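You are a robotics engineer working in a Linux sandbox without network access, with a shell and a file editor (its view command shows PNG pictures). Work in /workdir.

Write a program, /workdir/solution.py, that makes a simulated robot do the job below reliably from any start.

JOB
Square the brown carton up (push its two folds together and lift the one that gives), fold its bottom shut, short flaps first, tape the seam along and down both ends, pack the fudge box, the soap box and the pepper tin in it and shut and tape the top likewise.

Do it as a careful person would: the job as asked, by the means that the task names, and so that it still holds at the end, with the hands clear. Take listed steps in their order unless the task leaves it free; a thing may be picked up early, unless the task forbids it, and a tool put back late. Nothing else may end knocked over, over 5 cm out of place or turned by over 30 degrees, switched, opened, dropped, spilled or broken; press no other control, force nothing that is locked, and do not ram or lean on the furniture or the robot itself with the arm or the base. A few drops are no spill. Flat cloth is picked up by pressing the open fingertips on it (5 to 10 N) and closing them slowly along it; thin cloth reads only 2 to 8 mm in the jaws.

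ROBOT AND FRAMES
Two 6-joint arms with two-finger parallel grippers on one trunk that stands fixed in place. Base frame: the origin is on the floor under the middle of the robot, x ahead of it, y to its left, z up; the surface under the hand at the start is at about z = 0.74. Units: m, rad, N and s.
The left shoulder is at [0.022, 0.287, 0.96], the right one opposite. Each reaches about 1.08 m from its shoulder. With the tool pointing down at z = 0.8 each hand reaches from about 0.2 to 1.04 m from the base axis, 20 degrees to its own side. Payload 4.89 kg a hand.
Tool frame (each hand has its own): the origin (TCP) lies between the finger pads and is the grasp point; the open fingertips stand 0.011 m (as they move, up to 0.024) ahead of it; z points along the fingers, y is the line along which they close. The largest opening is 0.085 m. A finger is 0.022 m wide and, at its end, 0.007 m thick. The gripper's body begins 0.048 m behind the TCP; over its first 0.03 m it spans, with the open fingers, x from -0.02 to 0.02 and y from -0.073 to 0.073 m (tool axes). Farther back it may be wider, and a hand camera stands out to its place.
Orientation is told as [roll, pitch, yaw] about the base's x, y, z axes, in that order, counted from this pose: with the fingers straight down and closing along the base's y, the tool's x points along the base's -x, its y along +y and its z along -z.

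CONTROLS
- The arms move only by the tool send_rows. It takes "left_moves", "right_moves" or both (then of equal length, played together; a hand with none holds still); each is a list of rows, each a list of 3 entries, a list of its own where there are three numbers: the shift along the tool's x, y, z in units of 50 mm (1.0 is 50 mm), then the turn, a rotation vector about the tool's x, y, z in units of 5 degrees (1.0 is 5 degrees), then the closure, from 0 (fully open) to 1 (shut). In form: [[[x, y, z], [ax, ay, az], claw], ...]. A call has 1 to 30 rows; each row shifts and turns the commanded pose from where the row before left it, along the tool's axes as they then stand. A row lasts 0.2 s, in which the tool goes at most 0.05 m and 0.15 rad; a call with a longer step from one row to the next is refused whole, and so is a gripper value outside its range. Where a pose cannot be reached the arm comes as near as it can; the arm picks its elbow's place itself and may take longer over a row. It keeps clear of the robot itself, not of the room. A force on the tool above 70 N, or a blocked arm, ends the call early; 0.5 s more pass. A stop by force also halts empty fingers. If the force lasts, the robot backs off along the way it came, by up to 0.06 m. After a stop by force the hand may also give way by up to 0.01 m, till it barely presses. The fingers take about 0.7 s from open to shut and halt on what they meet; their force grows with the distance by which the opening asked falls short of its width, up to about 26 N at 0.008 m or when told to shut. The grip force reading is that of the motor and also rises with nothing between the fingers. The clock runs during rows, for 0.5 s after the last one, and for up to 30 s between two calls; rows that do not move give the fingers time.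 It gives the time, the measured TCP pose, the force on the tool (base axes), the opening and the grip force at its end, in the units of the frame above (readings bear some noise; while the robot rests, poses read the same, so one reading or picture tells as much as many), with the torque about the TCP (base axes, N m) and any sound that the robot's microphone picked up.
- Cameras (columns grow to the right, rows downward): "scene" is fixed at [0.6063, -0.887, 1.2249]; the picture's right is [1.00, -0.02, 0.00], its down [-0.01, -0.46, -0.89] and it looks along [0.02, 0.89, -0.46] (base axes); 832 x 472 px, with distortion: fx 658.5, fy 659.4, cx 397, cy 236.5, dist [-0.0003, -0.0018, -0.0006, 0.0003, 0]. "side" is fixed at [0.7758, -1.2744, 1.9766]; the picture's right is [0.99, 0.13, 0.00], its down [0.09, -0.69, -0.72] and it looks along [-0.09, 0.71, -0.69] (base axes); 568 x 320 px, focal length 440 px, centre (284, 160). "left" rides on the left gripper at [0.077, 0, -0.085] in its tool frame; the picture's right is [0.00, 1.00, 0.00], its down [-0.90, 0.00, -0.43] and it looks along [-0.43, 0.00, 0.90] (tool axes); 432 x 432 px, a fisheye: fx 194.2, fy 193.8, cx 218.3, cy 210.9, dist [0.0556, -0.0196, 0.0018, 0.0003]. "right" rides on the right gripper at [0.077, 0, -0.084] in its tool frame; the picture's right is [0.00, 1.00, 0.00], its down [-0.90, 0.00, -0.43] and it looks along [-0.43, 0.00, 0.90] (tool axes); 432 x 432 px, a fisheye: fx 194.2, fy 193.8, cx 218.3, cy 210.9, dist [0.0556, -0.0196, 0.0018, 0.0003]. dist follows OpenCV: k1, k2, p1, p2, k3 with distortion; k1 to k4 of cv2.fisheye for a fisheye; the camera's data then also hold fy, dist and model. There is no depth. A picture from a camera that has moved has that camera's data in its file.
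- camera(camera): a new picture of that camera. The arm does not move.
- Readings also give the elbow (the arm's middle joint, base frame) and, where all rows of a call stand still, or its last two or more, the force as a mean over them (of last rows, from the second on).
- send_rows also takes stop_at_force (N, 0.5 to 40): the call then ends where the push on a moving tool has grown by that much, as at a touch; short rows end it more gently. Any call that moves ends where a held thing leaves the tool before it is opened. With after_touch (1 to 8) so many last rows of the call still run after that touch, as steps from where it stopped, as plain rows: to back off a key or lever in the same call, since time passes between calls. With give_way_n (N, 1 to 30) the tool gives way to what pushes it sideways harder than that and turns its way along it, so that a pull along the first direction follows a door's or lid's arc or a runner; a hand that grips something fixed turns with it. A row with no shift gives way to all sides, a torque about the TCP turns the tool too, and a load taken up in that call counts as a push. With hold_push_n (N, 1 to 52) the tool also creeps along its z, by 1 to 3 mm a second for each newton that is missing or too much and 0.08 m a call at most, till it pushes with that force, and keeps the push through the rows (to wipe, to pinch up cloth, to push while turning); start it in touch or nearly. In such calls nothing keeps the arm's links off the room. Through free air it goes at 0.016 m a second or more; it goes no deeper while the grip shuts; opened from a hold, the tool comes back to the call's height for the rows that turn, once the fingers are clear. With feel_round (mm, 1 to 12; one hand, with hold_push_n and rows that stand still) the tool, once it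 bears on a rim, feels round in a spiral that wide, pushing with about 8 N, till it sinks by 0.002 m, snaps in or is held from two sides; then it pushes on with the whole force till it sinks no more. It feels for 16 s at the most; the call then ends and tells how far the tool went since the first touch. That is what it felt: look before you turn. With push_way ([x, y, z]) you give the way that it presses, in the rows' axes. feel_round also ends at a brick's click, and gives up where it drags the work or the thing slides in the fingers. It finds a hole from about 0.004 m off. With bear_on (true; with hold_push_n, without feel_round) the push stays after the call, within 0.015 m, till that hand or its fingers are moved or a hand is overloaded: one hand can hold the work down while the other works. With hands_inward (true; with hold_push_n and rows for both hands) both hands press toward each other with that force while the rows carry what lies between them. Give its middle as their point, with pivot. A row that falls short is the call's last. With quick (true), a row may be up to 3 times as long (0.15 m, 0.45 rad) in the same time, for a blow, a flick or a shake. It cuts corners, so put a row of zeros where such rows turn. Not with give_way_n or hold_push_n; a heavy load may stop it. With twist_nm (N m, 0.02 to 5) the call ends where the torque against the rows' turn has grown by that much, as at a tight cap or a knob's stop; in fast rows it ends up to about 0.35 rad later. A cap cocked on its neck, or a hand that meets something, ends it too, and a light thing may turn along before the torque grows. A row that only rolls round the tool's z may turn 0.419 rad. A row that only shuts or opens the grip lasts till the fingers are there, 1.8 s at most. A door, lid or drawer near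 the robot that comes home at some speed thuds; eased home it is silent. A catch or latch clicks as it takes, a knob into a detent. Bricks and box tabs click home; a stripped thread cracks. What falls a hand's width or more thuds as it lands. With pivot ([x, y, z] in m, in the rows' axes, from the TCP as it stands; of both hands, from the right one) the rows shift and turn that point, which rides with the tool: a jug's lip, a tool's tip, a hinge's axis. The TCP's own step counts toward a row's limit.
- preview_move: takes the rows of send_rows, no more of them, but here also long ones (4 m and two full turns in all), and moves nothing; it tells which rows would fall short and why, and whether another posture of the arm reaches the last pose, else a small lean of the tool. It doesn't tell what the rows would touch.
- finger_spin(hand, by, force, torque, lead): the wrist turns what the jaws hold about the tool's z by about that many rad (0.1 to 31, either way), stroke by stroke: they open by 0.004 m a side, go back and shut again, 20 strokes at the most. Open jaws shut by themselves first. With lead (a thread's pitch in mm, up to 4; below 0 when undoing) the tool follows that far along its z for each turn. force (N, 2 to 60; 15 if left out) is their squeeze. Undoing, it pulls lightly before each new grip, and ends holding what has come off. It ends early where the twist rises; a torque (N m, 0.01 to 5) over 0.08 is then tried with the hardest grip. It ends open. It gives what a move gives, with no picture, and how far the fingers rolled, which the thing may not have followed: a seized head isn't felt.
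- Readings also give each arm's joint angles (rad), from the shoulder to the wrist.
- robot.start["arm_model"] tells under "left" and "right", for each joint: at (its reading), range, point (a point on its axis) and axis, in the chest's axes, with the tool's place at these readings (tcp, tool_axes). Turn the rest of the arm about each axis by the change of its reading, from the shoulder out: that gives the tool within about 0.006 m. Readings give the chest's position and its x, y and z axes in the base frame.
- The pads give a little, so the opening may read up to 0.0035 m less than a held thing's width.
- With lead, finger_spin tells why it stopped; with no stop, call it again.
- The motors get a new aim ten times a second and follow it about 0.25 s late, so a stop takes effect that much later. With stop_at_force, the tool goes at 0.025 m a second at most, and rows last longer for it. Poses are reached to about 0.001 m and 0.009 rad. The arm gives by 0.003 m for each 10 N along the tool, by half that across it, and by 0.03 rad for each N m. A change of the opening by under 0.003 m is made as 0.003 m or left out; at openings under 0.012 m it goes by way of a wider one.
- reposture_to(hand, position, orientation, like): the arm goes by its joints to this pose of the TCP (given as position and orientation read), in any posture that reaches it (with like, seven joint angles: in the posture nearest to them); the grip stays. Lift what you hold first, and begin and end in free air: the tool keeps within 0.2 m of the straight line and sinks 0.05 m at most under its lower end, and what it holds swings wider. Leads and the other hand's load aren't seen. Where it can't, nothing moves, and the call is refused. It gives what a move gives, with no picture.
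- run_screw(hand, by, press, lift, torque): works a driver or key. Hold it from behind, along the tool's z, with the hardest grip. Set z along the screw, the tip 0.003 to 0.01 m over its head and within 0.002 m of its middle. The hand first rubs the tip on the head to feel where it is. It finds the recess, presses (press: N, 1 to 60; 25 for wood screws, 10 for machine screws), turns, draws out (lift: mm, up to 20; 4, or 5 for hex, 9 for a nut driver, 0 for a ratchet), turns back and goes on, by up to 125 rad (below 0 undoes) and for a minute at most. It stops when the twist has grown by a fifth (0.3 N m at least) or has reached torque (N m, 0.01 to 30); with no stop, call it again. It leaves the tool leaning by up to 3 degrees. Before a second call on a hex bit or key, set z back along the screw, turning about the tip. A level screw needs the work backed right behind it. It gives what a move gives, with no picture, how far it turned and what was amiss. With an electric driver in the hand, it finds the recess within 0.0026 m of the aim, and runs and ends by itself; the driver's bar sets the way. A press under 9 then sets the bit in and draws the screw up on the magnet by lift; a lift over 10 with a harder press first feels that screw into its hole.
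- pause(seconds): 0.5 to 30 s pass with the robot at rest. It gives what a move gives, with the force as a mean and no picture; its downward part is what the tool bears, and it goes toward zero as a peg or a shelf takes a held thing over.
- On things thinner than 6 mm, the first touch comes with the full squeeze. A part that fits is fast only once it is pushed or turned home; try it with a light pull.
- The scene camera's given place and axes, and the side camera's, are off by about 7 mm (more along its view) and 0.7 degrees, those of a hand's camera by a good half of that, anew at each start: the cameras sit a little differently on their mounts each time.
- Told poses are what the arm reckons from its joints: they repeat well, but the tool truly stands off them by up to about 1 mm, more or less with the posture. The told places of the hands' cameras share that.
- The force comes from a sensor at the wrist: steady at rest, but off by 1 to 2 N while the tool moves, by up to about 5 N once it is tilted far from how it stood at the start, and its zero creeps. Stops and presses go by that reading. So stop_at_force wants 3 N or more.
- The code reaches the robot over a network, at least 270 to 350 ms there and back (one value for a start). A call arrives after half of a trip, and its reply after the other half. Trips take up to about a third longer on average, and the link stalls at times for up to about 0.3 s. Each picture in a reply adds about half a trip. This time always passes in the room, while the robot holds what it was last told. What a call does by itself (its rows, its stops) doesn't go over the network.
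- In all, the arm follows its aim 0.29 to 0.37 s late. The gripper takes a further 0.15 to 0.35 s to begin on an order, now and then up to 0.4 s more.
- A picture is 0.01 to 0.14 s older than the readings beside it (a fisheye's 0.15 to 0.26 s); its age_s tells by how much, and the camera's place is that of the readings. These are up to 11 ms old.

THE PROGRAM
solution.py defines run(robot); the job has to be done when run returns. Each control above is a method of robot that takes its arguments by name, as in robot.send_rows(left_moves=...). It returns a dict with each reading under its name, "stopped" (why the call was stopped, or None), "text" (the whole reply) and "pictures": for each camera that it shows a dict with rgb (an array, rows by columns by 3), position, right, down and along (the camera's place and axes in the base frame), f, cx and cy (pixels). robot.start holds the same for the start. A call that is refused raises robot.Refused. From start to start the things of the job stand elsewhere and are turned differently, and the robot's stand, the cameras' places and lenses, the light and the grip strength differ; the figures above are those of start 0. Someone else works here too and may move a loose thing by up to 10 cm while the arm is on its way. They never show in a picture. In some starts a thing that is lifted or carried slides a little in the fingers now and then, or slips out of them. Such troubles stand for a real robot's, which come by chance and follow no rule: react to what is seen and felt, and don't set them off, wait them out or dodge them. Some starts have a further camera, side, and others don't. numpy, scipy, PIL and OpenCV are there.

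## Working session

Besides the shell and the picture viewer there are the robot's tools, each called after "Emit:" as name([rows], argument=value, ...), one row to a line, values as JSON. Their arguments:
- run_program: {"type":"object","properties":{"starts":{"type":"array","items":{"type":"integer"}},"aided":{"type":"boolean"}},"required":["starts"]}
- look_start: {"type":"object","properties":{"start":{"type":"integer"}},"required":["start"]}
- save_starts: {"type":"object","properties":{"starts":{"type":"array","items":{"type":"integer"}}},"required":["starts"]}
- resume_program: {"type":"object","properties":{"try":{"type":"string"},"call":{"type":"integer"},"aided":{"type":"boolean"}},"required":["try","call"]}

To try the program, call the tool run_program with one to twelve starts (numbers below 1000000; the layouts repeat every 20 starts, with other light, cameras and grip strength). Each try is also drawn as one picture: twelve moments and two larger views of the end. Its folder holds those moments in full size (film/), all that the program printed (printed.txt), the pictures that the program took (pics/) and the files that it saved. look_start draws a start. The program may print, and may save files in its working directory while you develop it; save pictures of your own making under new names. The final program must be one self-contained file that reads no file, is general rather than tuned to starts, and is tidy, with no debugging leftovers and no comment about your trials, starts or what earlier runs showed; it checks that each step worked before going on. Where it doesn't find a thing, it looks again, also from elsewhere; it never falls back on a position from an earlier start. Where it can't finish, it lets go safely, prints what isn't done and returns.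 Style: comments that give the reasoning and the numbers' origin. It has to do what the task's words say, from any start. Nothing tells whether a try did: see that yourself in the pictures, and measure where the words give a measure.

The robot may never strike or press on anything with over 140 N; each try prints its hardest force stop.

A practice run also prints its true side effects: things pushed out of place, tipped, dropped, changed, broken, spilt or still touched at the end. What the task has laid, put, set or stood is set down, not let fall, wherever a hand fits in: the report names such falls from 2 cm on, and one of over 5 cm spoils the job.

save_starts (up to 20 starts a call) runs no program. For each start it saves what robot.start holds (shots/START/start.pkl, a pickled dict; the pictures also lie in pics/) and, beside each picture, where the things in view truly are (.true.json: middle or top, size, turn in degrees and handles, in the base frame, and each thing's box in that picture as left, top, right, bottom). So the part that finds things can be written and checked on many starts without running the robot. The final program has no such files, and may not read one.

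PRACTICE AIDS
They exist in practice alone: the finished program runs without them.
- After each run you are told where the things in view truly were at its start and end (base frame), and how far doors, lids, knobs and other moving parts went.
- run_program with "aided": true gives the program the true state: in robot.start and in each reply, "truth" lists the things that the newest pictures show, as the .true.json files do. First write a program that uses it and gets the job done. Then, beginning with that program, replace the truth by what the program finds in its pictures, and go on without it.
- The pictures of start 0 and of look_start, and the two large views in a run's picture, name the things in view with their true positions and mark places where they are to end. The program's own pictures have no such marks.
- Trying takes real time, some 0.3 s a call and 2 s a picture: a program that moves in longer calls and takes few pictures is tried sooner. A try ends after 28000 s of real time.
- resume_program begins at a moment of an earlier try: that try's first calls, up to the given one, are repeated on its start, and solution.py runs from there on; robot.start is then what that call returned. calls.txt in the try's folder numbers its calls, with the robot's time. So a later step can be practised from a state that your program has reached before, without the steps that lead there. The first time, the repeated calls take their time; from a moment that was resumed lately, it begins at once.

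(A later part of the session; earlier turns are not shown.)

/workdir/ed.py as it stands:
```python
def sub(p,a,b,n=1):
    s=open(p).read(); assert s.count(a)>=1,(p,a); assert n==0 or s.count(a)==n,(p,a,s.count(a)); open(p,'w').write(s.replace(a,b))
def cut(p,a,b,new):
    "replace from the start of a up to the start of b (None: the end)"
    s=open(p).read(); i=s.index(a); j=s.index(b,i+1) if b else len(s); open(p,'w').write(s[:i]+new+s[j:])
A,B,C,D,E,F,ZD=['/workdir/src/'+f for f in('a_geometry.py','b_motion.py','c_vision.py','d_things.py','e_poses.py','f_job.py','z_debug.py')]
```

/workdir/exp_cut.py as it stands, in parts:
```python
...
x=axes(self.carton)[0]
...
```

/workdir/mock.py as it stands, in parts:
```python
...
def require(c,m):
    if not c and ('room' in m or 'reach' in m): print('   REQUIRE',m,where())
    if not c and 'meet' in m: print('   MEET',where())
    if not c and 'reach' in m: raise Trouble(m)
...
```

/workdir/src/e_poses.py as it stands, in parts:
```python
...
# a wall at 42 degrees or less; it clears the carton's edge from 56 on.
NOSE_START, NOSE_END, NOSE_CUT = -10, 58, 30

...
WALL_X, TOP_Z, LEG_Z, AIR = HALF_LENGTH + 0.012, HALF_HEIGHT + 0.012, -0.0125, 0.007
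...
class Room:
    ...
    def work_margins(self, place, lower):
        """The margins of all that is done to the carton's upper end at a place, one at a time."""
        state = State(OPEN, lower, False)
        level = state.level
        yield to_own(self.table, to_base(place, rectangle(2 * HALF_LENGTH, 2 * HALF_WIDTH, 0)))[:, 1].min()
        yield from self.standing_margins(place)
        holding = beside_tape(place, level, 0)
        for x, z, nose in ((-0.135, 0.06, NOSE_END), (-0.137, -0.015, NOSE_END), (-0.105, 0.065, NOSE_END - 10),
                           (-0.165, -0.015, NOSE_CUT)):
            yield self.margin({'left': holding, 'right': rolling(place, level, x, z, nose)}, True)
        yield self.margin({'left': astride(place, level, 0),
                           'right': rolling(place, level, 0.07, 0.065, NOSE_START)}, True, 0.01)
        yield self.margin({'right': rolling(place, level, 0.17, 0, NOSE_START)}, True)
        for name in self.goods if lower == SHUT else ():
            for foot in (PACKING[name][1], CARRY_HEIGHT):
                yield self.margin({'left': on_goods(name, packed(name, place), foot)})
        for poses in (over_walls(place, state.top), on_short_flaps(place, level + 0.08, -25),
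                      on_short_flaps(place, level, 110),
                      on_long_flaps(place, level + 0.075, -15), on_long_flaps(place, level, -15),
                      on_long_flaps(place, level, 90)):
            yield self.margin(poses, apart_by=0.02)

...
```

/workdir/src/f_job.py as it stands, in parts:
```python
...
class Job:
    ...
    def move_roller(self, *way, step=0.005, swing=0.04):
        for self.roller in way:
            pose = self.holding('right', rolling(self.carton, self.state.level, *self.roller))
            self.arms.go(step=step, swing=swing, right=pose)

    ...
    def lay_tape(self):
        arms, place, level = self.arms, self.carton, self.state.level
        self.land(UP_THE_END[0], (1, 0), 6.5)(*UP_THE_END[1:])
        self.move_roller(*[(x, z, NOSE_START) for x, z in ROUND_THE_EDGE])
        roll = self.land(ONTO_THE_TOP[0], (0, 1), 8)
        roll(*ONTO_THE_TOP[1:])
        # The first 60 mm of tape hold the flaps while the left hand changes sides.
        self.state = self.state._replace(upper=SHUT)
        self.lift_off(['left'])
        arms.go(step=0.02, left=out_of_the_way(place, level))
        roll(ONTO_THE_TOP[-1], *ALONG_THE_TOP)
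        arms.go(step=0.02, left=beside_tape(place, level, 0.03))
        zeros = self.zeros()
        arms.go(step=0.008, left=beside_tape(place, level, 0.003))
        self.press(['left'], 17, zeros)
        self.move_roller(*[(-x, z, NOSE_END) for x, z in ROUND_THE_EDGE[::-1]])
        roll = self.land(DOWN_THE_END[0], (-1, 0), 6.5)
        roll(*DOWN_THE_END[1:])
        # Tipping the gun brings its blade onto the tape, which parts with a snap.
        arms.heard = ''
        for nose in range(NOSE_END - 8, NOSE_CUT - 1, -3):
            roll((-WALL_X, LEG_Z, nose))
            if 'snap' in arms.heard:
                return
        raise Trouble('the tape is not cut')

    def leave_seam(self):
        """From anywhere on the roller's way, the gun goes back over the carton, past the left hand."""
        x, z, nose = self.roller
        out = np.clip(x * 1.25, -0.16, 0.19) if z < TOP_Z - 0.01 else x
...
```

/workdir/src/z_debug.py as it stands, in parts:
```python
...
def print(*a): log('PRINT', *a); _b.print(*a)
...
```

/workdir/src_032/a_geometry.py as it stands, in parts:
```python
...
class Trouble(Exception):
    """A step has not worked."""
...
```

View /workdir/v/a.png

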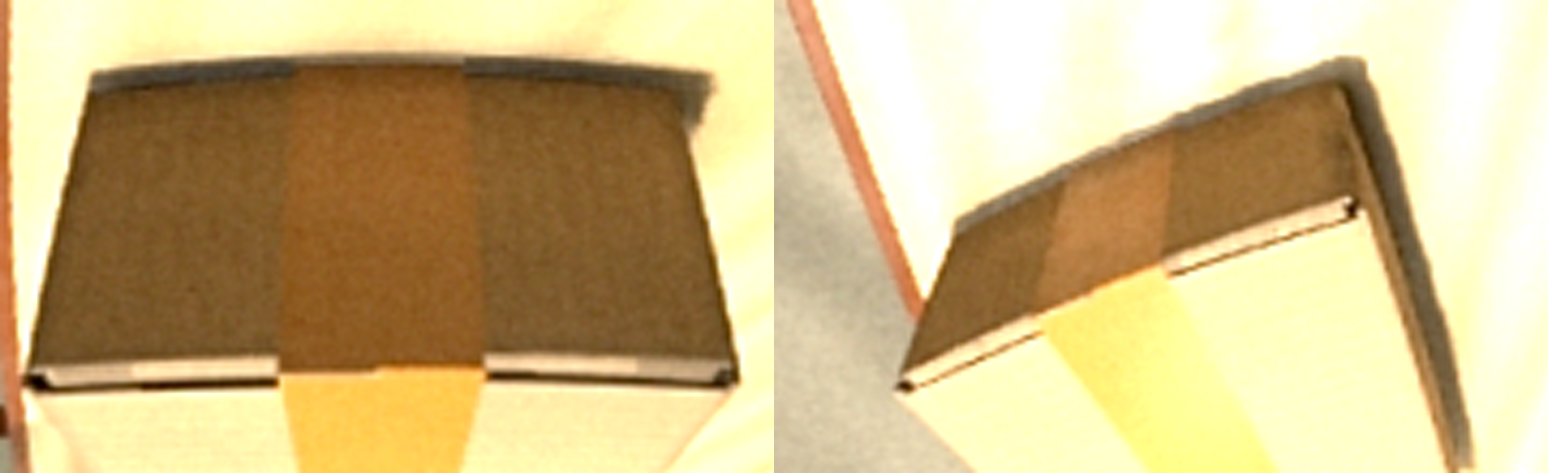

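```bash
cd /workdir && python3 - <<'E'
from ed import *
sub(F,'''            if 'snap' in arms.heard:
                return
        raise Trouble('the tape is not cut')
''','''            if 'snap' in arms.heard:
                return
        # Otherwise it parts when the gun, tipped farther, is drawn up and away.
        self.move_roller((-WALL_X - 0.015, LEG_Z, NOSE_CUT - 8))
        self.leave_seam()
        require('snap' in arms.heard, 'the tape is not cut')
''')
sub(E,'NOSE_START, NOSE_END, NOSE_CUT = -10, 58, 30','NOSE_START, NOSE_END, NOSE_CUT = -10, 58, 38')
sub(E,'(-0.165, -0.015, NOSE_CUT)','(-0.165, -0.015, NOSE_CUT - 8)')
E
cat src/a_geometry.py; cat mock.py | head -80
```

```text
import collections
import contextlib
import copy
import itertools

import cv2
import numpy as np
from scipy.optimize import least_squares
from scipy.spatial.transform import Rotation

# ------------------------------------------------------------------ geometry
# Metres, radians and newtons, except where a name or comment says degrees.
# A place on the table is (x, y, yaw). A tool pose is (position, rotation matrix).

EX, EY, Z = np.eye(3)
HANDS = ('left', 'right')
SIDE = {'left': -1, 'right': 1}     # the end of the carton's x axis at which a hand works
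TABLE = 0.74
rad, deg = np.radians, np.degrees


class Trouble(Exception):
    """A step has not worked."""


class Lost(Trouble):
    """Something has left a hand."""


def require(condition, complaint):
    if not condition:
        raise Trouble(complaint)


def norm(v):
    return np.linalg.norm(v, axis=-1)


def unit(v):
    v = np.asarray(v, float)
    return v / norm(v)[..., None]


def wrap(angle, period=2 * np.pi):
    return (angle + period / 2) % period - period / 2


def turn(vector):
    return Rotation.from_rotvec(vector).as_matrix()


def rotvec(matrix):
    return Rotation.from_matrix(matrix).as_rotvec()


def tool(z, x):
    """The rotation whose z axis is z and whose x axis is as near to x as can be."""
    z = unit(z)
    x = unit(x - z * (z @ x))
    return np.c_[x, np.cross(z, x), z]


def lean(towards, degrees):
    """The upward direction, leant towards a level direction."""
    return np.cos(rad(degrees)) * Z + np.sin(rad(degrees)) * towards


def axes(place):
    c, s = np.cos(place[2]), np.sin(place[2])
    return np.array([c, s, 0.0]), np.array([-s, c, 0.0])


def spot(place, x=0.0, y=0.0, height=0.0):
    """The point at (x, y) in a place's own axes and at a height over the table."""
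    ax, ay = axes(place)
    return np.array([place[0], place[1], TABLE + height]) + x * ax + y * ay


def moved(place, x=0.0, y=0.0, yaw=0.0):
    return np.r_[spot(place, x, y)[:2], place[2] + yaw]


def to_base(places, points):
    """Points in a place's axes (z from the table up), in the base frame; broadcasts."""
    places = np.asarray(places)
    c, s = np.cos(places[..., 2]), np.sin(places[..., 2])
    x, y, z = np.moveaxis(points, -1, 0)
    x, y = places[..., 0] + c * x - s * y, places[..., 1] + s * x + c * y
    return np.stack(np.broadcast_arrays(x, y, z + TABLE), -1)


def to_own(place, points):
    return (points - spot(place)) @ np.array([*axes(place), Z]).T


def within(place, half, spots):
    return np.all(np.abs(to_own(place, spots)[:, :2]) < half, 1)


def grid(*ranges):
    return np.array(list(itertools.product(*ranges)), float)


def span(reach, step):
    n = int(round(reach / step))
    return np.arange(-n, n + 1) * step
# dry run of the job's moves over the layouts: reach and clearances only
import sys,glob,pickle,time,inspect,numpy as np
for f in sorted(glob.glob('/workdir/src/[a-f]_*.py')): exec(compile(open(f).read(),f,'exec'),globals())
np.set_printoptions(precision=3,suppress=True,linewidth=200)
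def require(c,m):
    if not c and ('room' in m or 'reach' in m): print('   REQUIRE',m,where())
    if not c and 'meet' in m: print('   MEET',where())
    if not c and 'reach' in m: raise Trouble(m)
def where():
    st=[(f.function,f.lineno) for f in inspect.stack(0) if f.filename.endswith('f_job.py') and f.function not in('<lambda>','<genexpr>','work','shut_and_tape','attempt','move_roller','roll','go','sweep','sweep_flaps')]
    return '<'.join('%s:%d'%s for s in st[:3])
def fingers2(p,R,c):
    o=.0425*(1-c)+.004
    return np.array([np.r_[p+R@[0,s*(o+e),z],r] for s in(-1,1) for z,e,r in((.008,0,.009),(-.012,.003,.011),(-.032,.008,.013))]+[np.r_[p+R@[-.038,0,-.1],.018]])
class Robot:
    class Refused(Exception): pass
    def __init__(s,k):
        s.start=pickle.load(open(f'/workdir/shots/{k}/start.pkl','rb')); s.r=dict(s.start); s.t=0; s.rep={}; s.n=0
        a=Arms(s); s.P={h:a.pose(h) for h in HANDS}; s.c={h:0 for h in HANDS}; s.q={h:joints(h,s.P[h]) for h in HANDS}
    def note(s,kind,v,lim):
        if v<lim:
            key=(s.w,kind,s.job.state.lower if s.job.carton is not None else None)
            if key not in s.rep or v<s.rep[key]: s.rep[key]=v
    def pause(s,seconds): s.t+=seconds+.35; s.n+=1; return s.r
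    def send_rows(s,stop_at_force=None,**k):
        s.w=where(); j=s.job; s.n+=1; s.t+=.85
        for i in range(len(list(k.values())[0])):
            dt=.2
            for h in HANDS:
                if h+'_moves' not in k: continue
                d,w,c=k[h+'_moves'][i]; d=np.array(d)*.05; w=rad(np.array(w)*5)
                assert norm(d)<=.05 and norm(w)<=.15,(s.w,d,w)
                if stop_at_force: dt=max(dt,norm(d)/.025)
                p,R=s.P[h]; s.P[h]=(p+R@d,R@turn(w)); s.c[h]=c; q=joints(h,s.P[h])
                if q is None: s.note(h+' unreachable',-1,0)
                else:
                    s.note(h+' jump',.35-abs(q-s.q[h]).max(),0); s.q[h]=q
                    s.note(h+' joint',.1*min(q[2]-.2,(q-JOINT_MIN).min(),(JOINT_MAX-q).min()),.003)
            s.t+=dt
            B={h:balls(h,s.q[h]) for h in HANDS}; F={h:fingers2(*s.P[h],s.c[h]) for h in HANDS}
            if 'right' in j.slips: F['right']=np.vstack([F['right'],gun_balls(s.P['right'])])
            s.note('arms',gap(B['left'],B['right']),.03); s.note('fingers-arm',min(gap(F['left'],B['right']),gap(B['left'],F['right']),gap(F['left'],F['right'])),.012)
            room=s.room
            for h in HANDS:
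                if h+'_moves' not in k: continue
                g=room.gap_to_fixed(B[h])
                if g<.008: i=int(np.argmin([room.gap_to_fixed(b[None]) for b in B[h]])); s.note(h+' fixed ball %d'%i,g,.008); s.last=to_own(room.table,B[h][i,:3]).round(2)
                s.note(h+' loose',room.gap_to_loose(B[h],'right' not in j.slips and 'gun' not in s.w),.0)
                if 'gun' not in s.w and not any(t in s.w for t in ('pack','pick')): s.note(h+' fing loose',room.gap_to_loose(F[h],'right' not in j.slips),.004)
                if j.carton is not None and any(t in s.w.split('<')[0] for t in('home_in','put_gun','spy_gun','pack','pick','set_down','take_gun','reach_for_gun','release_gun')):
                    hw=.136 if j.state.lying else HALF_WIDTH
                    body=np.vstack([B[h],F[h]])
                    if any(t in s.w for t in('pack','pick')):
                        T=j.state.top; bl=[([a*HALF_LENGTH-.002,-hw,0],[a*HALF_LENGTH+.002,hw,T]) for a in(-1,1)]+[([-HALF_LENGTH,a*(hw-.002)-.002,0],[HALF_LENGTH,a*(hw-.002)+.002,T]) for a in(-1,1)]
                        s.note(h+' walls',gap_to_blocks(body,j.carton,bl),.006)
                    else: s.note(h+' carton',gap_to_blocks(body,j.carton,[([-HALF_LENGTH,-hw,0],[HALF_LENGTH,hw,j.state.top])]),.015)
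        for h in HANDS:
            s.r[h+'_position']=s.P[h][0]; s.r[h+'_orientation']=Rotation.from_matrix(s.P[h][1]@np.diag([-1.,1,-1])).as_euler('xyz')
        s.r['right_opening']=.022; s.r['left_opening']=.055
        return s.r
def fit(shape,views,place): return place,1,1
def find_carton(st,v,near,reach): return near,1,1
SURE=0
def find_skew(v,base,reach): return base,0,1
def find_fallen_gun(v,spots): return spots[len(spots)//2],HUB_UP,True
def taped_shares(*a): return [1]
class Dry(Job):
    def look(s,hands=HANDS): s.robot.t+=.85+.5*len(hands); s.robot.n+=1+len(hands); return [0,0]
    def survey(s):
        l=s.l; s.robot.room=s.room=r=Room(l['table'],l['free']); r.gun=l['gun']; r.goods={n:l[n] for n in GOODS}; r.board=np.r_[l['soap box'][:2],l['fudge box'][2]]; s.flat=l['flat']
        for poses in r.surveying(): s.arms.travel(**poses)
    def find_flat(s,v,near,reach): return near,True
    def check_slip(s,*a): pass
    def check_goods(s,*a): pass
    def expect(s,state,c): s.state=state; s.watch_carton()
    def release_carton(s):
        if s.clamped: s.clamped=False; x=unit((s.arms.aim['right'][0]-s.arms.aim['left'][0])*[1,1,0]); s.arms.go(**{h:shifted(s.arms.aim[h],-.012*Z+.03*SIDE[h]*x) for h in HANDS})
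    find_gun=find_carton=find_flat
    def find_goods(s,n,v,near,*a): return near,True
    def press(s,hands,force,zeros): s.arms.go(**{h:shifted(s.arms.aim[h],-.008*Z) for h in hands}); s.robot.t+=4
```

```bash
cd /workdir && cat src/c_vision.py
```

```text
# -------------------------------------------------------------------- vision
# Things are found by laying a wire model over the hand cameras' pictures: first a
# search over all places that the thing may have, then a fit to the edges.

PADS = np.array([Z, EX, EY])    # from the tool's axes to ones in which the finger pads lie level


class View:
    """A hand camera's picture, made ready for measuring."""

    def __init__(self, picture, mount=np.zeros(6), wood=None):
        self.picture, self.wood = picture, wood
        self.remount(mount)
        rgb = np.asarray(picture['rgb'], np.float32)
        # Logarithms make a contrast the same in light and shade and under any colour cast.
        self.sharp, self.soft = (np.log(cv2.GaussianBlur(rgb, (0, 0), s) + 8) for s in (0.7, 1.5))
        grey = self.sharp.mean(-1)
        self.detail = cv2.GaussianBlur(np.abs(grey - cv2.GaussianBlur(grey, (0, 0), 2)), (0, 0), 2)
        rows, columns = np.indices(rgb.shape[:2])
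        # The black gripper fills the picture from the fingertips down; the lens ends at 1.1 rad.
        bright = np.exp(self.sharp.max(-1))
        black = (bright < 0.3 * np.percentile(bright, 95)) & (np.ptp(self.soft, axis=-1) < 0.8) & (rows > picture['cy'] - 10)
        black = cv2.morphologyEx(black.astype(np.uint8), cv2.MORPH_OPEN, np.ones((7, 7)))
        clear = cv2.dilate(black, np.ones((9, 9))) == 0
        clear &= np.hypot(columns - picture['cx'], rows - picture['cy']) < 1.12 * picture['f']
        self.clear = cv2.erode(clear.astype(np.float32), np.ones((5, 5)), borderValue=0)

    def remount(self, mount):
        """Corrects the told camera by a shift and a turn in its own axes."""
        told = np.array([self.picture[k] for k in ('right', 'down', 'along')], float)
        self.eye = self.picture['position'] + mount[:3] @ told
        self.axes = turn(mount[3:]).T @ told

    def in_hand(self, pose):
        """The same picture in the pads' axes, where a slip in the fingers is a place like any other."""
        view = copy.copy(self)
        view.eye = PADS @ pose[1].T @ (self.eye - pose[0]) + TABLE * Z
        view.axes = self.axes @ pose[1] @ PADS.T
        return view

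    def pixels(self, points):
        p = self.picture
        x, y, z = np.moveaxis((points - self.eye) @ self.axes.T, -1, 0)
        r = np.hypot(x, y) + 1e-9
        angle = np.arctan2(r, z)
        scale = angle * np.polyval([*p['dist'][3::-1], 1], np.minimum(angle * angle, 2)) / r
        return np.stack([p['cx'] + p['f'] * scale * x, p['cy'] + p['fy'] * scale * y], -1)

    def tints(self, points):
        """Red and blue against green at some points, and whether each point is in sight."""
        pixels = self.pixels(points)
        colour = sample(self.soft, pixels)
        return colour[..., [0, 2]] - colour[..., [1]], sample(self.clear, pixels) > 0.5


def sample(image, pixels):
    flat = np.asarray(pixels, np.float32).reshape(1, -1, 2)
    # cv2.remap takes under 32768 points in a row.
    parts = [cv2.remap(image, flat[:, i:i + 32000], None, cv2.INTER_LINEAR)[0]
             for i in range(0, flat.shape[1], 32000)]
    return np.concatenate(parts).reshape(pixels.shape[:-1] + image.shape[2:])


def ring(corners):
    return list(zip(corners, np.roll(corners, -1, 0)))


def rectangle(length, width, height, x=0.0, y=0.0):
    return np.array([[x + a * length / 2, y + b * width / 2, height]
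                     for a, b in ((-1, -1), (1, -1), (1, 1), (-1, 1))])


def circle(radius, height, x=0.0, y=0.0):
    a = np.arange(16) * np.pi / 8
    return np.c_[x + radius * np.cos(a), y + radius * np.sin(a), np.full(16, height)]


class Shape:
    """Edges and lines cut into short pieces, and the faces that may hide them."""

    def __init__(self, edges, lines=(), faces=(), piece=0.025, faint=0.1):
        self.faint = faint
        middles, halves, kinds = [], [], []
        for is_line, group in enumerate((edges, lines)):
            for a, b in group:
                a, b = np.array(a, float), np.array(b, float)
                n = max(1, round(norm(b - a) / piece))
                middles += [a + (b - a) * (k + 0.5) / n for k in range(n)]
                halves += [(b - a) / (2 * n)] * n
                kinds += [is_line] * n
        self.middles, self.halves, self.is_line = np.array(middles), np.array(halves), np.array(kinds, bool)
        self.faces = [np.array(f, float) for f in faces]

    def in_hand(self, grip):
        """The shape in the pads' axes; grip is the tool's pose in the shape's own."""
        shape, frame = copy.copy(self), grip[1] @ PADS.T
        shape.middles, shape.halves = (self.middles - grip[0]) @ frame, self.halves @ frame
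        shape.faces = [(face - grip[0]) @ frame for face in self.faces]
        return shape

    def seen_from(self, eye):
        """Which pieces an eye (in the shape's axes) sees; a face does not hide its own rim."""
        rays = self.middles - eye
        seen = norm(np.cross(unit(rays), unit(self.halves))) > 0.25
        for a, b, _, d in self.faces:
            normal = np.cross(b - a, d - a)
            t = ((a - eye) @ normal) / (rays @ normal + 1e-12)
            hit = eye + t[:, None] * rays - a
            within = [np.abs(hit @ e / (e @ e) - 0.5) < 0.5 for e in (b - a, d - a)]
            seen &= ~(within[0] & within[1] & (t > 0) & ((1 - t) * norm(rays) > 0.006))
        return seen

    def lay(self, view, places, seen):
        """Middle, half length and normal of the pieces in a picture, for one or many places."""
        places = np.asarray(places)[..., None, :]
        a, b = (view.pixels(to_base(places, (self.middles + s * self.halves)[seen])) for s in (-0.7, 0.7))
        along = (b - a) / 2
        return (a + b) / 2, along, along[..., ::-1] * [1, -1] / (norm(along)[..., None] + 1e-6)


def strength(left, middle, right, is_line, faint):
    """From 0 to 1: how well three colours across a piece make an edge, or a dark or light line."""
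    step = norm(left - right) / np.sqrt(3)
    a, b = (left - middle).mean(-1), (right - middle).mean(-1)
    contrast = np.where(is_line, 2 * np.minimum(abs(a), abs(b)) * (a * b > 0), step) ** 2
    return contrast / (contrast + faint ** 2)


def rough_scores(shape, views, places):
    """How well the shape lies on edges at each place, with about 3 pixels of play."""
    total, count = np.zeros(len(places)), np.zeros(len(places))
    for view in views:
        seen = shape.seen_from(to_own(np.mean(places, 0), view.eye))
        for i in range(0, len(places), 4000):
            middle, along, normal = shape.lay(view, places[i:i + 4000], seen)
            colours = [sum(sample(view.soft, middle + s * along + k * normal) for s in (-1, 1)) / 2
                       for k in (-3, 0, 3)]
            clear = sample(view.clear, middle)
            total[i:i + 4000] += (clear * strength(*colours, shape.is_line[seen], shape.faint)).sum(1)
            count[i:i + 4000] += clear.sum(1)
    # Twenty pieces of a poor score are added, so that a place half out of sight cannot win.
    return (total + 20 * 0.2) / (count + 20)


def edge_marks(shape, view, place, play):
    """For each piece in sight: the best edge within play pixels across it, and its strength."""
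    seen = shape.seen_from(to_own(place, view.eye))
    seen[seen] = sample(view.clear, shape.lay(view, place, seen)[0]) > 0.5 if seen.any() else []
    if not seen.any():
        return seen, np.zeros((0, 2)), np.zeros((0, 2)), np.zeros(0)
    middle, along, normal = shape.lay(view, place, seen)
    offsets = span(play + 2, 0.25)
    points = middle[:, None] + offsets[:, None] * normal[:, None]
    colour = np.mean([sample(view.sharp, points + s * along[:, None]) for s in (-1, -0.5, 0, 0.5, 1)], 0)
    # The colours are compared 2 pixels to either side of a line, 1.25 of an edge.
    line = shape.is_line[seen][:, None, None]
    before, after = np.where(line, colour[:, :-16], colour[:, 3:-13]), np.where(line, colour[:, 16:], colour[:, 13:-3])
    score = strength(before, colour[:, 8:-8], after, line[..., 0], shape.faint)
    # Of the peaks, a fair one close by is preferred to a stronger one farther off.
    offsets, score = offsets[9:-9], score[:, 1:-1] * (score[:, 1:-1] >= np.maximum(score[:, :-2], score[:, 2:]))
    best = np.argmax(score * np.exp(-0.5 * (offsets / play) ** 2), 1)
    return seen, middle + offsets[best][:, None] * normal, normal, score[np.arange(len(best)), best]


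def fit(shape, views, place):
    """Pulls the shape onto the nearest edges. Gives the place, its score and the pieces in sight."""
    place = np.array(place, float)
    for play in (5, 3, 2):
        marks = [(view, *edge_marks(shape, view, place, play)) for view in views]

        def misses(p):
            off = [((shape.lay(view, p, seen)[0] - mark) * normal).sum(1) for view, seen, mark, normal, _ in marks]
            return np.concatenate(off)

        weight, start = np.concatenate([m[4] for m in marks]), place
        # The weak pull towards the start holds what the edges leave free, as a tin's yaw.
        place = least_squares(lambda p: np.r_[misses(p) * weight, (p - start) * [30, 30, 5]], place,
                              loss='cauchy', f_scale=play / 4, x_scale=[0.001, 0.001, 0.01], max_nfev=8).x
    hits = weight * np.exp(-0.5 * misses(place) ** 2)
    return place, (hits.sum() + 5 * 0.2) / (len(hits) + 5), len(hits)


def search(shape, views, places, bonus=0.0, tries=6):
    """The best fit, started from the few best places that lie apart."""
    scores = rough_scores(shape, views, places) + bonus
    extra = np.broadcast_to(bonus, scores.shape)
    found = []
    for _ in range(min(tries, len(places))):
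        i = np.argmax(scores)
        place, score, count = fit(shape, views, places[i])
        found.append((score + extra[i], place, score, count))
        scores[(norm(places[:, :2] - places[i, :2]) < 0.015) & (np.abs(places[:, 2] - places[i, 2]) < 0.1)] = -9
    return max(found, key=lambda f: f[0])[1:]


# Colours are judged against the table's wood, which takes out the camera's cast.
COLOURS = {'brown': lambda r, b: (np.abs(r) < 0.15) & (np.abs(b) < 0.12),
           'red': lambda r, b: (r > 0.25) & (b > -0.1),
           'orange': lambda r, b: (r > 0.08) & (b < -0.2),
           'blue': lambda r, b: b - r > 0.58,
           'cream': lambda r, b: (r < 0.02) & (np.abs(b - r - 0.38) < 0.3),
           'pale': lambda r, b: (b > 0.1) & (r < 0) & (b - r < 0.7)}


def share(colour, views, places, points):
    """The share of a thing's points that have a colour, for each place that it may have."""
    points = to_base(np.asarray(places)[..., None, :], points)
    hits = count = 0
    for view in views:
        tint, clear = view.tints(points)
        hits = hits + (COLOURS[colour](*np.moveaxis(tint - view.wood, -1, 0)) & clear)
        count = count + clear
    return np.where(count > 0, hits / np.maximum(count, 1), 0.2).mean(-1)       # 0.2 where none sees it


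def printed(views, places, points):
    """From 0 to 1: whether there is print all over some points. A blank board has a detail of 0.01."""
    points = to_base(np.asarray(places)[..., None, :], points)
    detail = np.mean([sample(view.detail, view.pixels(points)) for view in views], 0)
    return np.clip(np.percentile(detail, 30, axis=-1) / 0.025, 0, 1)


def around(place, reach, swing, step=0.007, turn_step=0.05):
    return place + grid(span(reach, step), span(reach, step), span(swing, turn_step))


def calibrate(views):
    """How one hand's camera truly sits, from its pictures at different turns of the wrist.

    The pictures are drawn as maps of one level plane. A corner has to lie at the same
    place in all of them, but for the parallax of its own height.
    """
    level, cell, cells = TABLE + 0.02, 0.0015, 560
    origin = np.r_[views[-1].eye[:2] - cells * cell / 2, level]

    def points(uv):
        return origin + np.concatenate([uv * cell, 0 * uv[..., :1]], -1)

    maps = []
    for view in views:
        pixels = view.pixels(points(np.indices((cells, cells)).T))
        grey = sample(view.sharp, pixels).mean(-1)
        grey = np.clip(128 + 150 * (grey - cv2.GaussianBlur(grey, (0, 0), 8)), 0, 255).astype(np.uint8)
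        maps.append((grey, cv2.erode((sample(view.clear, pixels) > 0.9).astype(np.uint8), np.ones((19, 19)))))
    pairs = []
    for (i, (a, clear_a)), (j, (b, clear_b)) in itertools.combinations(enumerate(maps), 2):
        here = cv2.goodFeaturesToTrack(a, 250, 0.02, 9, mask=clear_a & clear_b, blockSize=7)
        if here is None:
            continue
        there = cv2.calcOpticalFlowPyrLK(a, b, here, None, winSize=(17, 17), maxLevel=3)[0]
        back, found, unlike = cv2.calcOpticalFlowPyrLK(b, a, there, None, winSize=(17, 17), maxLevel=3)
        good = ((norm(back - here) < 0.4) & (found > 0) & (unlike < 12))[:, 0]
        rays = [(points(uv[good, 0]) - views[k].eye) @ views[k].axes.T for k, uv in ((i, here), (j, there))]
        pairs.append((views[i], views[j], *rays))

    def misses(mount):
        for view in views:
            view.remount(mount)
        out = []
        for a, b, rays_a, rays_b in pairs:
            ra, rb = (r / -r[:, 2:] for r in (rays_a @ a.axes, rays_b @ b.axes))
            miss = (a.eye + ra * (a.eye[2] - level) - b.eye - rb * (b.eye[2] - level))[:, :2]
            miss *= (a.picture['position'][2] - level) / (a.eye[2] - level)     # or lower would seem better
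            # A corner may lie 0.03 m off the plane; tracking is good to about 0.7 mm.
            parallax = 0.03 * (ra - rb)[:, :2]
            way = unit(parallax + 1e-9)
            out += [(miss * way).sum(1) / np.hypot(0.0007, norm(parallax)),
                    (miss[:, 0] * way[:, 1] - miss[:, 1] * way[:, 0]) / 0.0007]
        return np.concatenate(out)

    spread = np.array([0.004] * 3 + [0.008] * 3)       # of the mounts, as told
    mount = np.zeros(6)
    for scale in (10, 5, 2, 1, 1):
        trust = 1 / np.hypot(1, misses(mount) / scale)
        mount = least_squares(lambda m: np.r_[trust * misses(m), 2 * m / spread], mount, x_scale=spread).x
    return mount, int((np.abs(misses(mount)) < 1.5).sum()), len(misses(mount))
```

```bash
cd /workdir && cat > chk.py <<'E'
import re,ast,glob
src=''.join(open(f).read() for f in sorted(glob.glob('src/[a-f]_*.py')))
t=ast.parse(src)
names=set()
for n in ast.walk(t):
    if isinstance(n,(ast.FunctionDef,ast.ClassDef)): names.add(n.name)
for n in t.body:
    if isinstance(n,ast.Assign):
        for m in ast.walk(n):
            if isinstance(m,ast.Name) and isinstance(m.ctx,ast.Store): names.add(m.id)
for n in sorted(names):
    if len(re.findall(r'\b'+n+r'\b',src))<2: print('unused',n)
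for f in sorted(glob.glob('src/[a-f]_*.py')):
    for i,l in enumerate(open(f),1):
        if len(l.rstrip('\n'))>120: print(f,i,len(l),l.rstrip())
import builtins
# undefined globals / unused locals
G={}; exec(src,G)
import symtable
def walk(tb):
    for s in tb.get_symbols():
        if s.is_global() and s.is_referenced() and s.get_name() not in G and not hasattr(builtins,s.get_name()): print('undefined',tb.get_name(),s.get_name())
        if tb.get_type()=='function' and s.is_local() and not s.is_referenced() and not s.get_name().startswith(('_','.')) and not any(s.get_name() in [x.get_name() for x in c.get_symbols() if x.is_free()] for c in tb.get_children()): print('unused local',tb.get_name(),s.get_name())
    for c in tb.get_children(): walk(c)
walk(symtable.symtable(src,'x','exec'))
E
python3 chk.py; grep -n "Lost\|search(\|fit(\|find_carton(\|find_flat(\|find_gun(\|find_table(\|find_board(\|calibrate(" src/[a-f]_*.py | cut -c1-170
```

```text
unused ON_BACK
unused ON_RIM
unused run
src/c_vision.py 24 126         black = (bright < 0.3 * np.percentile(bright, 95)) & (np.ptp(self.soft, axis=-1) < 0.8) & (rows > picture['cy'] - 10)
src/d_things.py 143 124     return Shape(ring(top) * 2 + ring(bottom) + list(zip(top, bottom)), ring(rectangle(*frame, foot + height)) * 2 * close,
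src/d_things.py 252 128         colour = sample(view.soft, view.pixels(to_base(place, points[:, None] + np.outer([-0.045, 0.045, -0.006, 0.006], EY))))
src/e_poses.py 91 124             + [clamping(hand, end[0], end[1] + above, pitch + turned, out) for above, out in ((0.012, -CLAMP), (0, 0.03))])
src/e_poses.py 96 125     return {hand: tip_pose(spot(place, s * (HALF_LENGTH + 0.04), 0, top + 0.03), Z, s * x, 0.2) for hand, s in SIDE.items()}
src/e_poses.py 241 126 PACKING = {'fudge box': (0.0, FLOOR, 1, -0.043), 'soap box': (-0.036, 0.04, 1, -0.007), 'pepper tin': (0.043, 0.04, -1, 0.0)}
src/e_poses.py 488 123         return self.place_for_gun(gun, lambda place: self.gun_margins([on_gun(place, GUN_LOW), *standing_up(place)][::2]),
src/f_job.py 14 122         self.homes = {}                             # for the goods: the place and height that they were first taken from
src/f_job.py 271 126         arms.travel(**{hand: shifted(pose, 0.03 * SIDE[hand] * x + 0.15 * Z) + (HALF_OPEN,) for hand, pose in poses.items()})
src/f_job.py 715 125         touched = arms.go(touch=5, step=0.005, left=at(foot + 0.012)) or arms.go(touch=4, step=0.002, left=at(foot - 0.015))
undefined top x
undefined top z
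undefined top s
undefined top y
undefined top points
undefined top across
undefined top leant
undefined top camera
undefined top u
undefined top nose
unused local unbroken hand
unused local fingers half
unused local genexpr hand
unused local go k
unused local travel floor
unused local genexpr pose
unused local rectangle length
unused local rectangle width
unused local rectangle height
unused local rectangle x
unused local rectangle y
unused local seen_from hit
unused local edge_marks along
unused local edge_marks points
unused local misses p
unused local calibrate good
unused local genexpr radius
unused local find_table near
unused local find_table left
unused local wood_tint table
unused local free_depth table
unused local free_depth x
undefined top self
unused local carton_shape half
unused local taped_shares normal
unused local on_flat height
unused local on_flat x
unused local at_folds out
unused local at_folds height
unused local at_folds x
unused local carrying hand
unused local carrying pitch
unused local carrying high
unused local carrying turned
unused local over_walls top
unused local over_walls x
unused local on_short_flaps place
unused local on_short_flaps level
unused local on_short_flaps leant
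unused local on_long_flaps place
unused local on_long_flaps level
unused local on_long_flaps leant
unused local level_way gun
unused local level_way goal
unused local level_way above
unused local level_way grip
unused local tipping hub
unused local for_handling state
unused local margins k
unused local genexpr part
unused local genexpr tilt
unused local genexpr distance
unused local genexpr y
unused local genexpr leant
unused local genexpr camera
unused local find_flat self
unused local find_gun self
unused local expect views
unused local press force
unused local press zeros
unused local slide_flat lower
unused local slide_flat ways
unused local sweep_fold touching
unused local sweep_fold x
unused local go first
unused local go last
unused local release_carton low
unused local sweep_flaps poses
unused local sweep_flaps ways
src/a_geometry.py:26:class Lost(Trouble):
src/b_motion.py:164:                raise Lost('what the hand held has left it')
src/c_vision.py:167:def fit(shape, views, place):
src/c_vision.py:185:def search(shape, views, places, bonus=0.0, tries=6):
src/c_vision.py:192:        place, score, count = fit(shape, views, places[i])
src/c_vision.py:229:def calibrate(views):
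src/d_things.py:68:def find_table(views):
src/d_things.py:80:    return search(TABLE_RIM, views, places[likely], brighter[likely], tries=10)
src/d_things.py:99:def find_flat(views, places):
src/d_things.py:102:    return search(FLAT, views, places[likely], 0.3 * brown[likely])
src/d_things.py:114:def find_gun(views, spots, lie=HUB_UP):
src/d_things.py:123:    return search(gun_shape(lie), views, places[likely], colours[likely])
src/d_things.py:129:        place, score, _ = find_gun(views, spots, lie)
src/d_things.py:165:            place, score, _ = search(shape, views, places[likely], bonus[likely])
src/d_things.py:174:def find_board(views, near):
src/d_things.py:177:    return search(Shape(ring(rectangle(*2 * BOARD_HALF, BOARD))), views, places, 0.5 * pale, tries=3)
src/d_things.py:227:def find_carton(state, views, near, reach):
src/d_things.py:228:    return search(carton_shape(state), views, around(near, reach, min(0.6, 3 * reach), 0.008, 0.06))
src/d_things.py:236:        place, score, _ = search(carton_shape(State(OPEN, OPEN, True), skew), views, places, tries=2)
src/f_job.py:65:        table, score, _ = find_table(first)
src/f_job.py:76:            self.mounts[hand] = calibrate(views)[0]
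src/f_job.py:78:        table = fit(TABLE_RIM, views, table)[0]
src/f_job.py:90:        self.flat = in_any_look('flat carton', lambda views: find_flat(views, places), SURE_FLAT)
src/f_job.py:92:        room.gun = in_any_look('tape gun', lambda views: find_gun(views, spots), SURE)
src/f_job.py:97:                room.board = find_board(series[-1][:1], room.goods['soap box'])[0]
src/f_job.py:124:    def find_flat(self, views, near, reach):
src/f_job.py:125:        place, score, _ = max(fit(FLAT, views, near), find_flat(views, around(near, reach, 3 * min(reach, 0.12))),
src/f_job.py:129:    def find_gun(self, views, near, reach):
src/f_job.py:130:        place, score, _ = find_gun(views, around(moved(near, *HUB[:2]), reach, 0, 0.005))
src/f_job.py:133:    def find_carton(self, views, near, reach):
src/f_job.py:134:        place, score, _ = find_carton(self.state, views, near, reach)
src/f_job.py:153:        found = {s: find_carton(s, views, self.carton, 0.12) for s in {old, state}}
src/f_job.py:156:            found = {s: find_carton(s, views, self.carton, 0.3) for s in itertools.accumulate(
src/f_job.py:168:        slip, score, _ = search(shape.in_hand(grip), [view], places, -np.minimum(4 * far, 0.07))
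src/f_job.py:538:        seen, sure = self.find_gun(self.look(['right']), gun, 0.03)
src/f_job.py:647:        (place, score, _), before = (find_carton(state, views, self.carton, 0.008) for state in (shut, self.state))
src/f_job.py:658:        self.carton = find_carton(shut, views, self.carton, 0.12)[0]
src/f_job.py:739:        place, sure = self.find_carton([right], self.carton, 0.12)
src/f_job.py:746:        self.carton = self.find_carton(views, self.carton, 0.12)[0]
```

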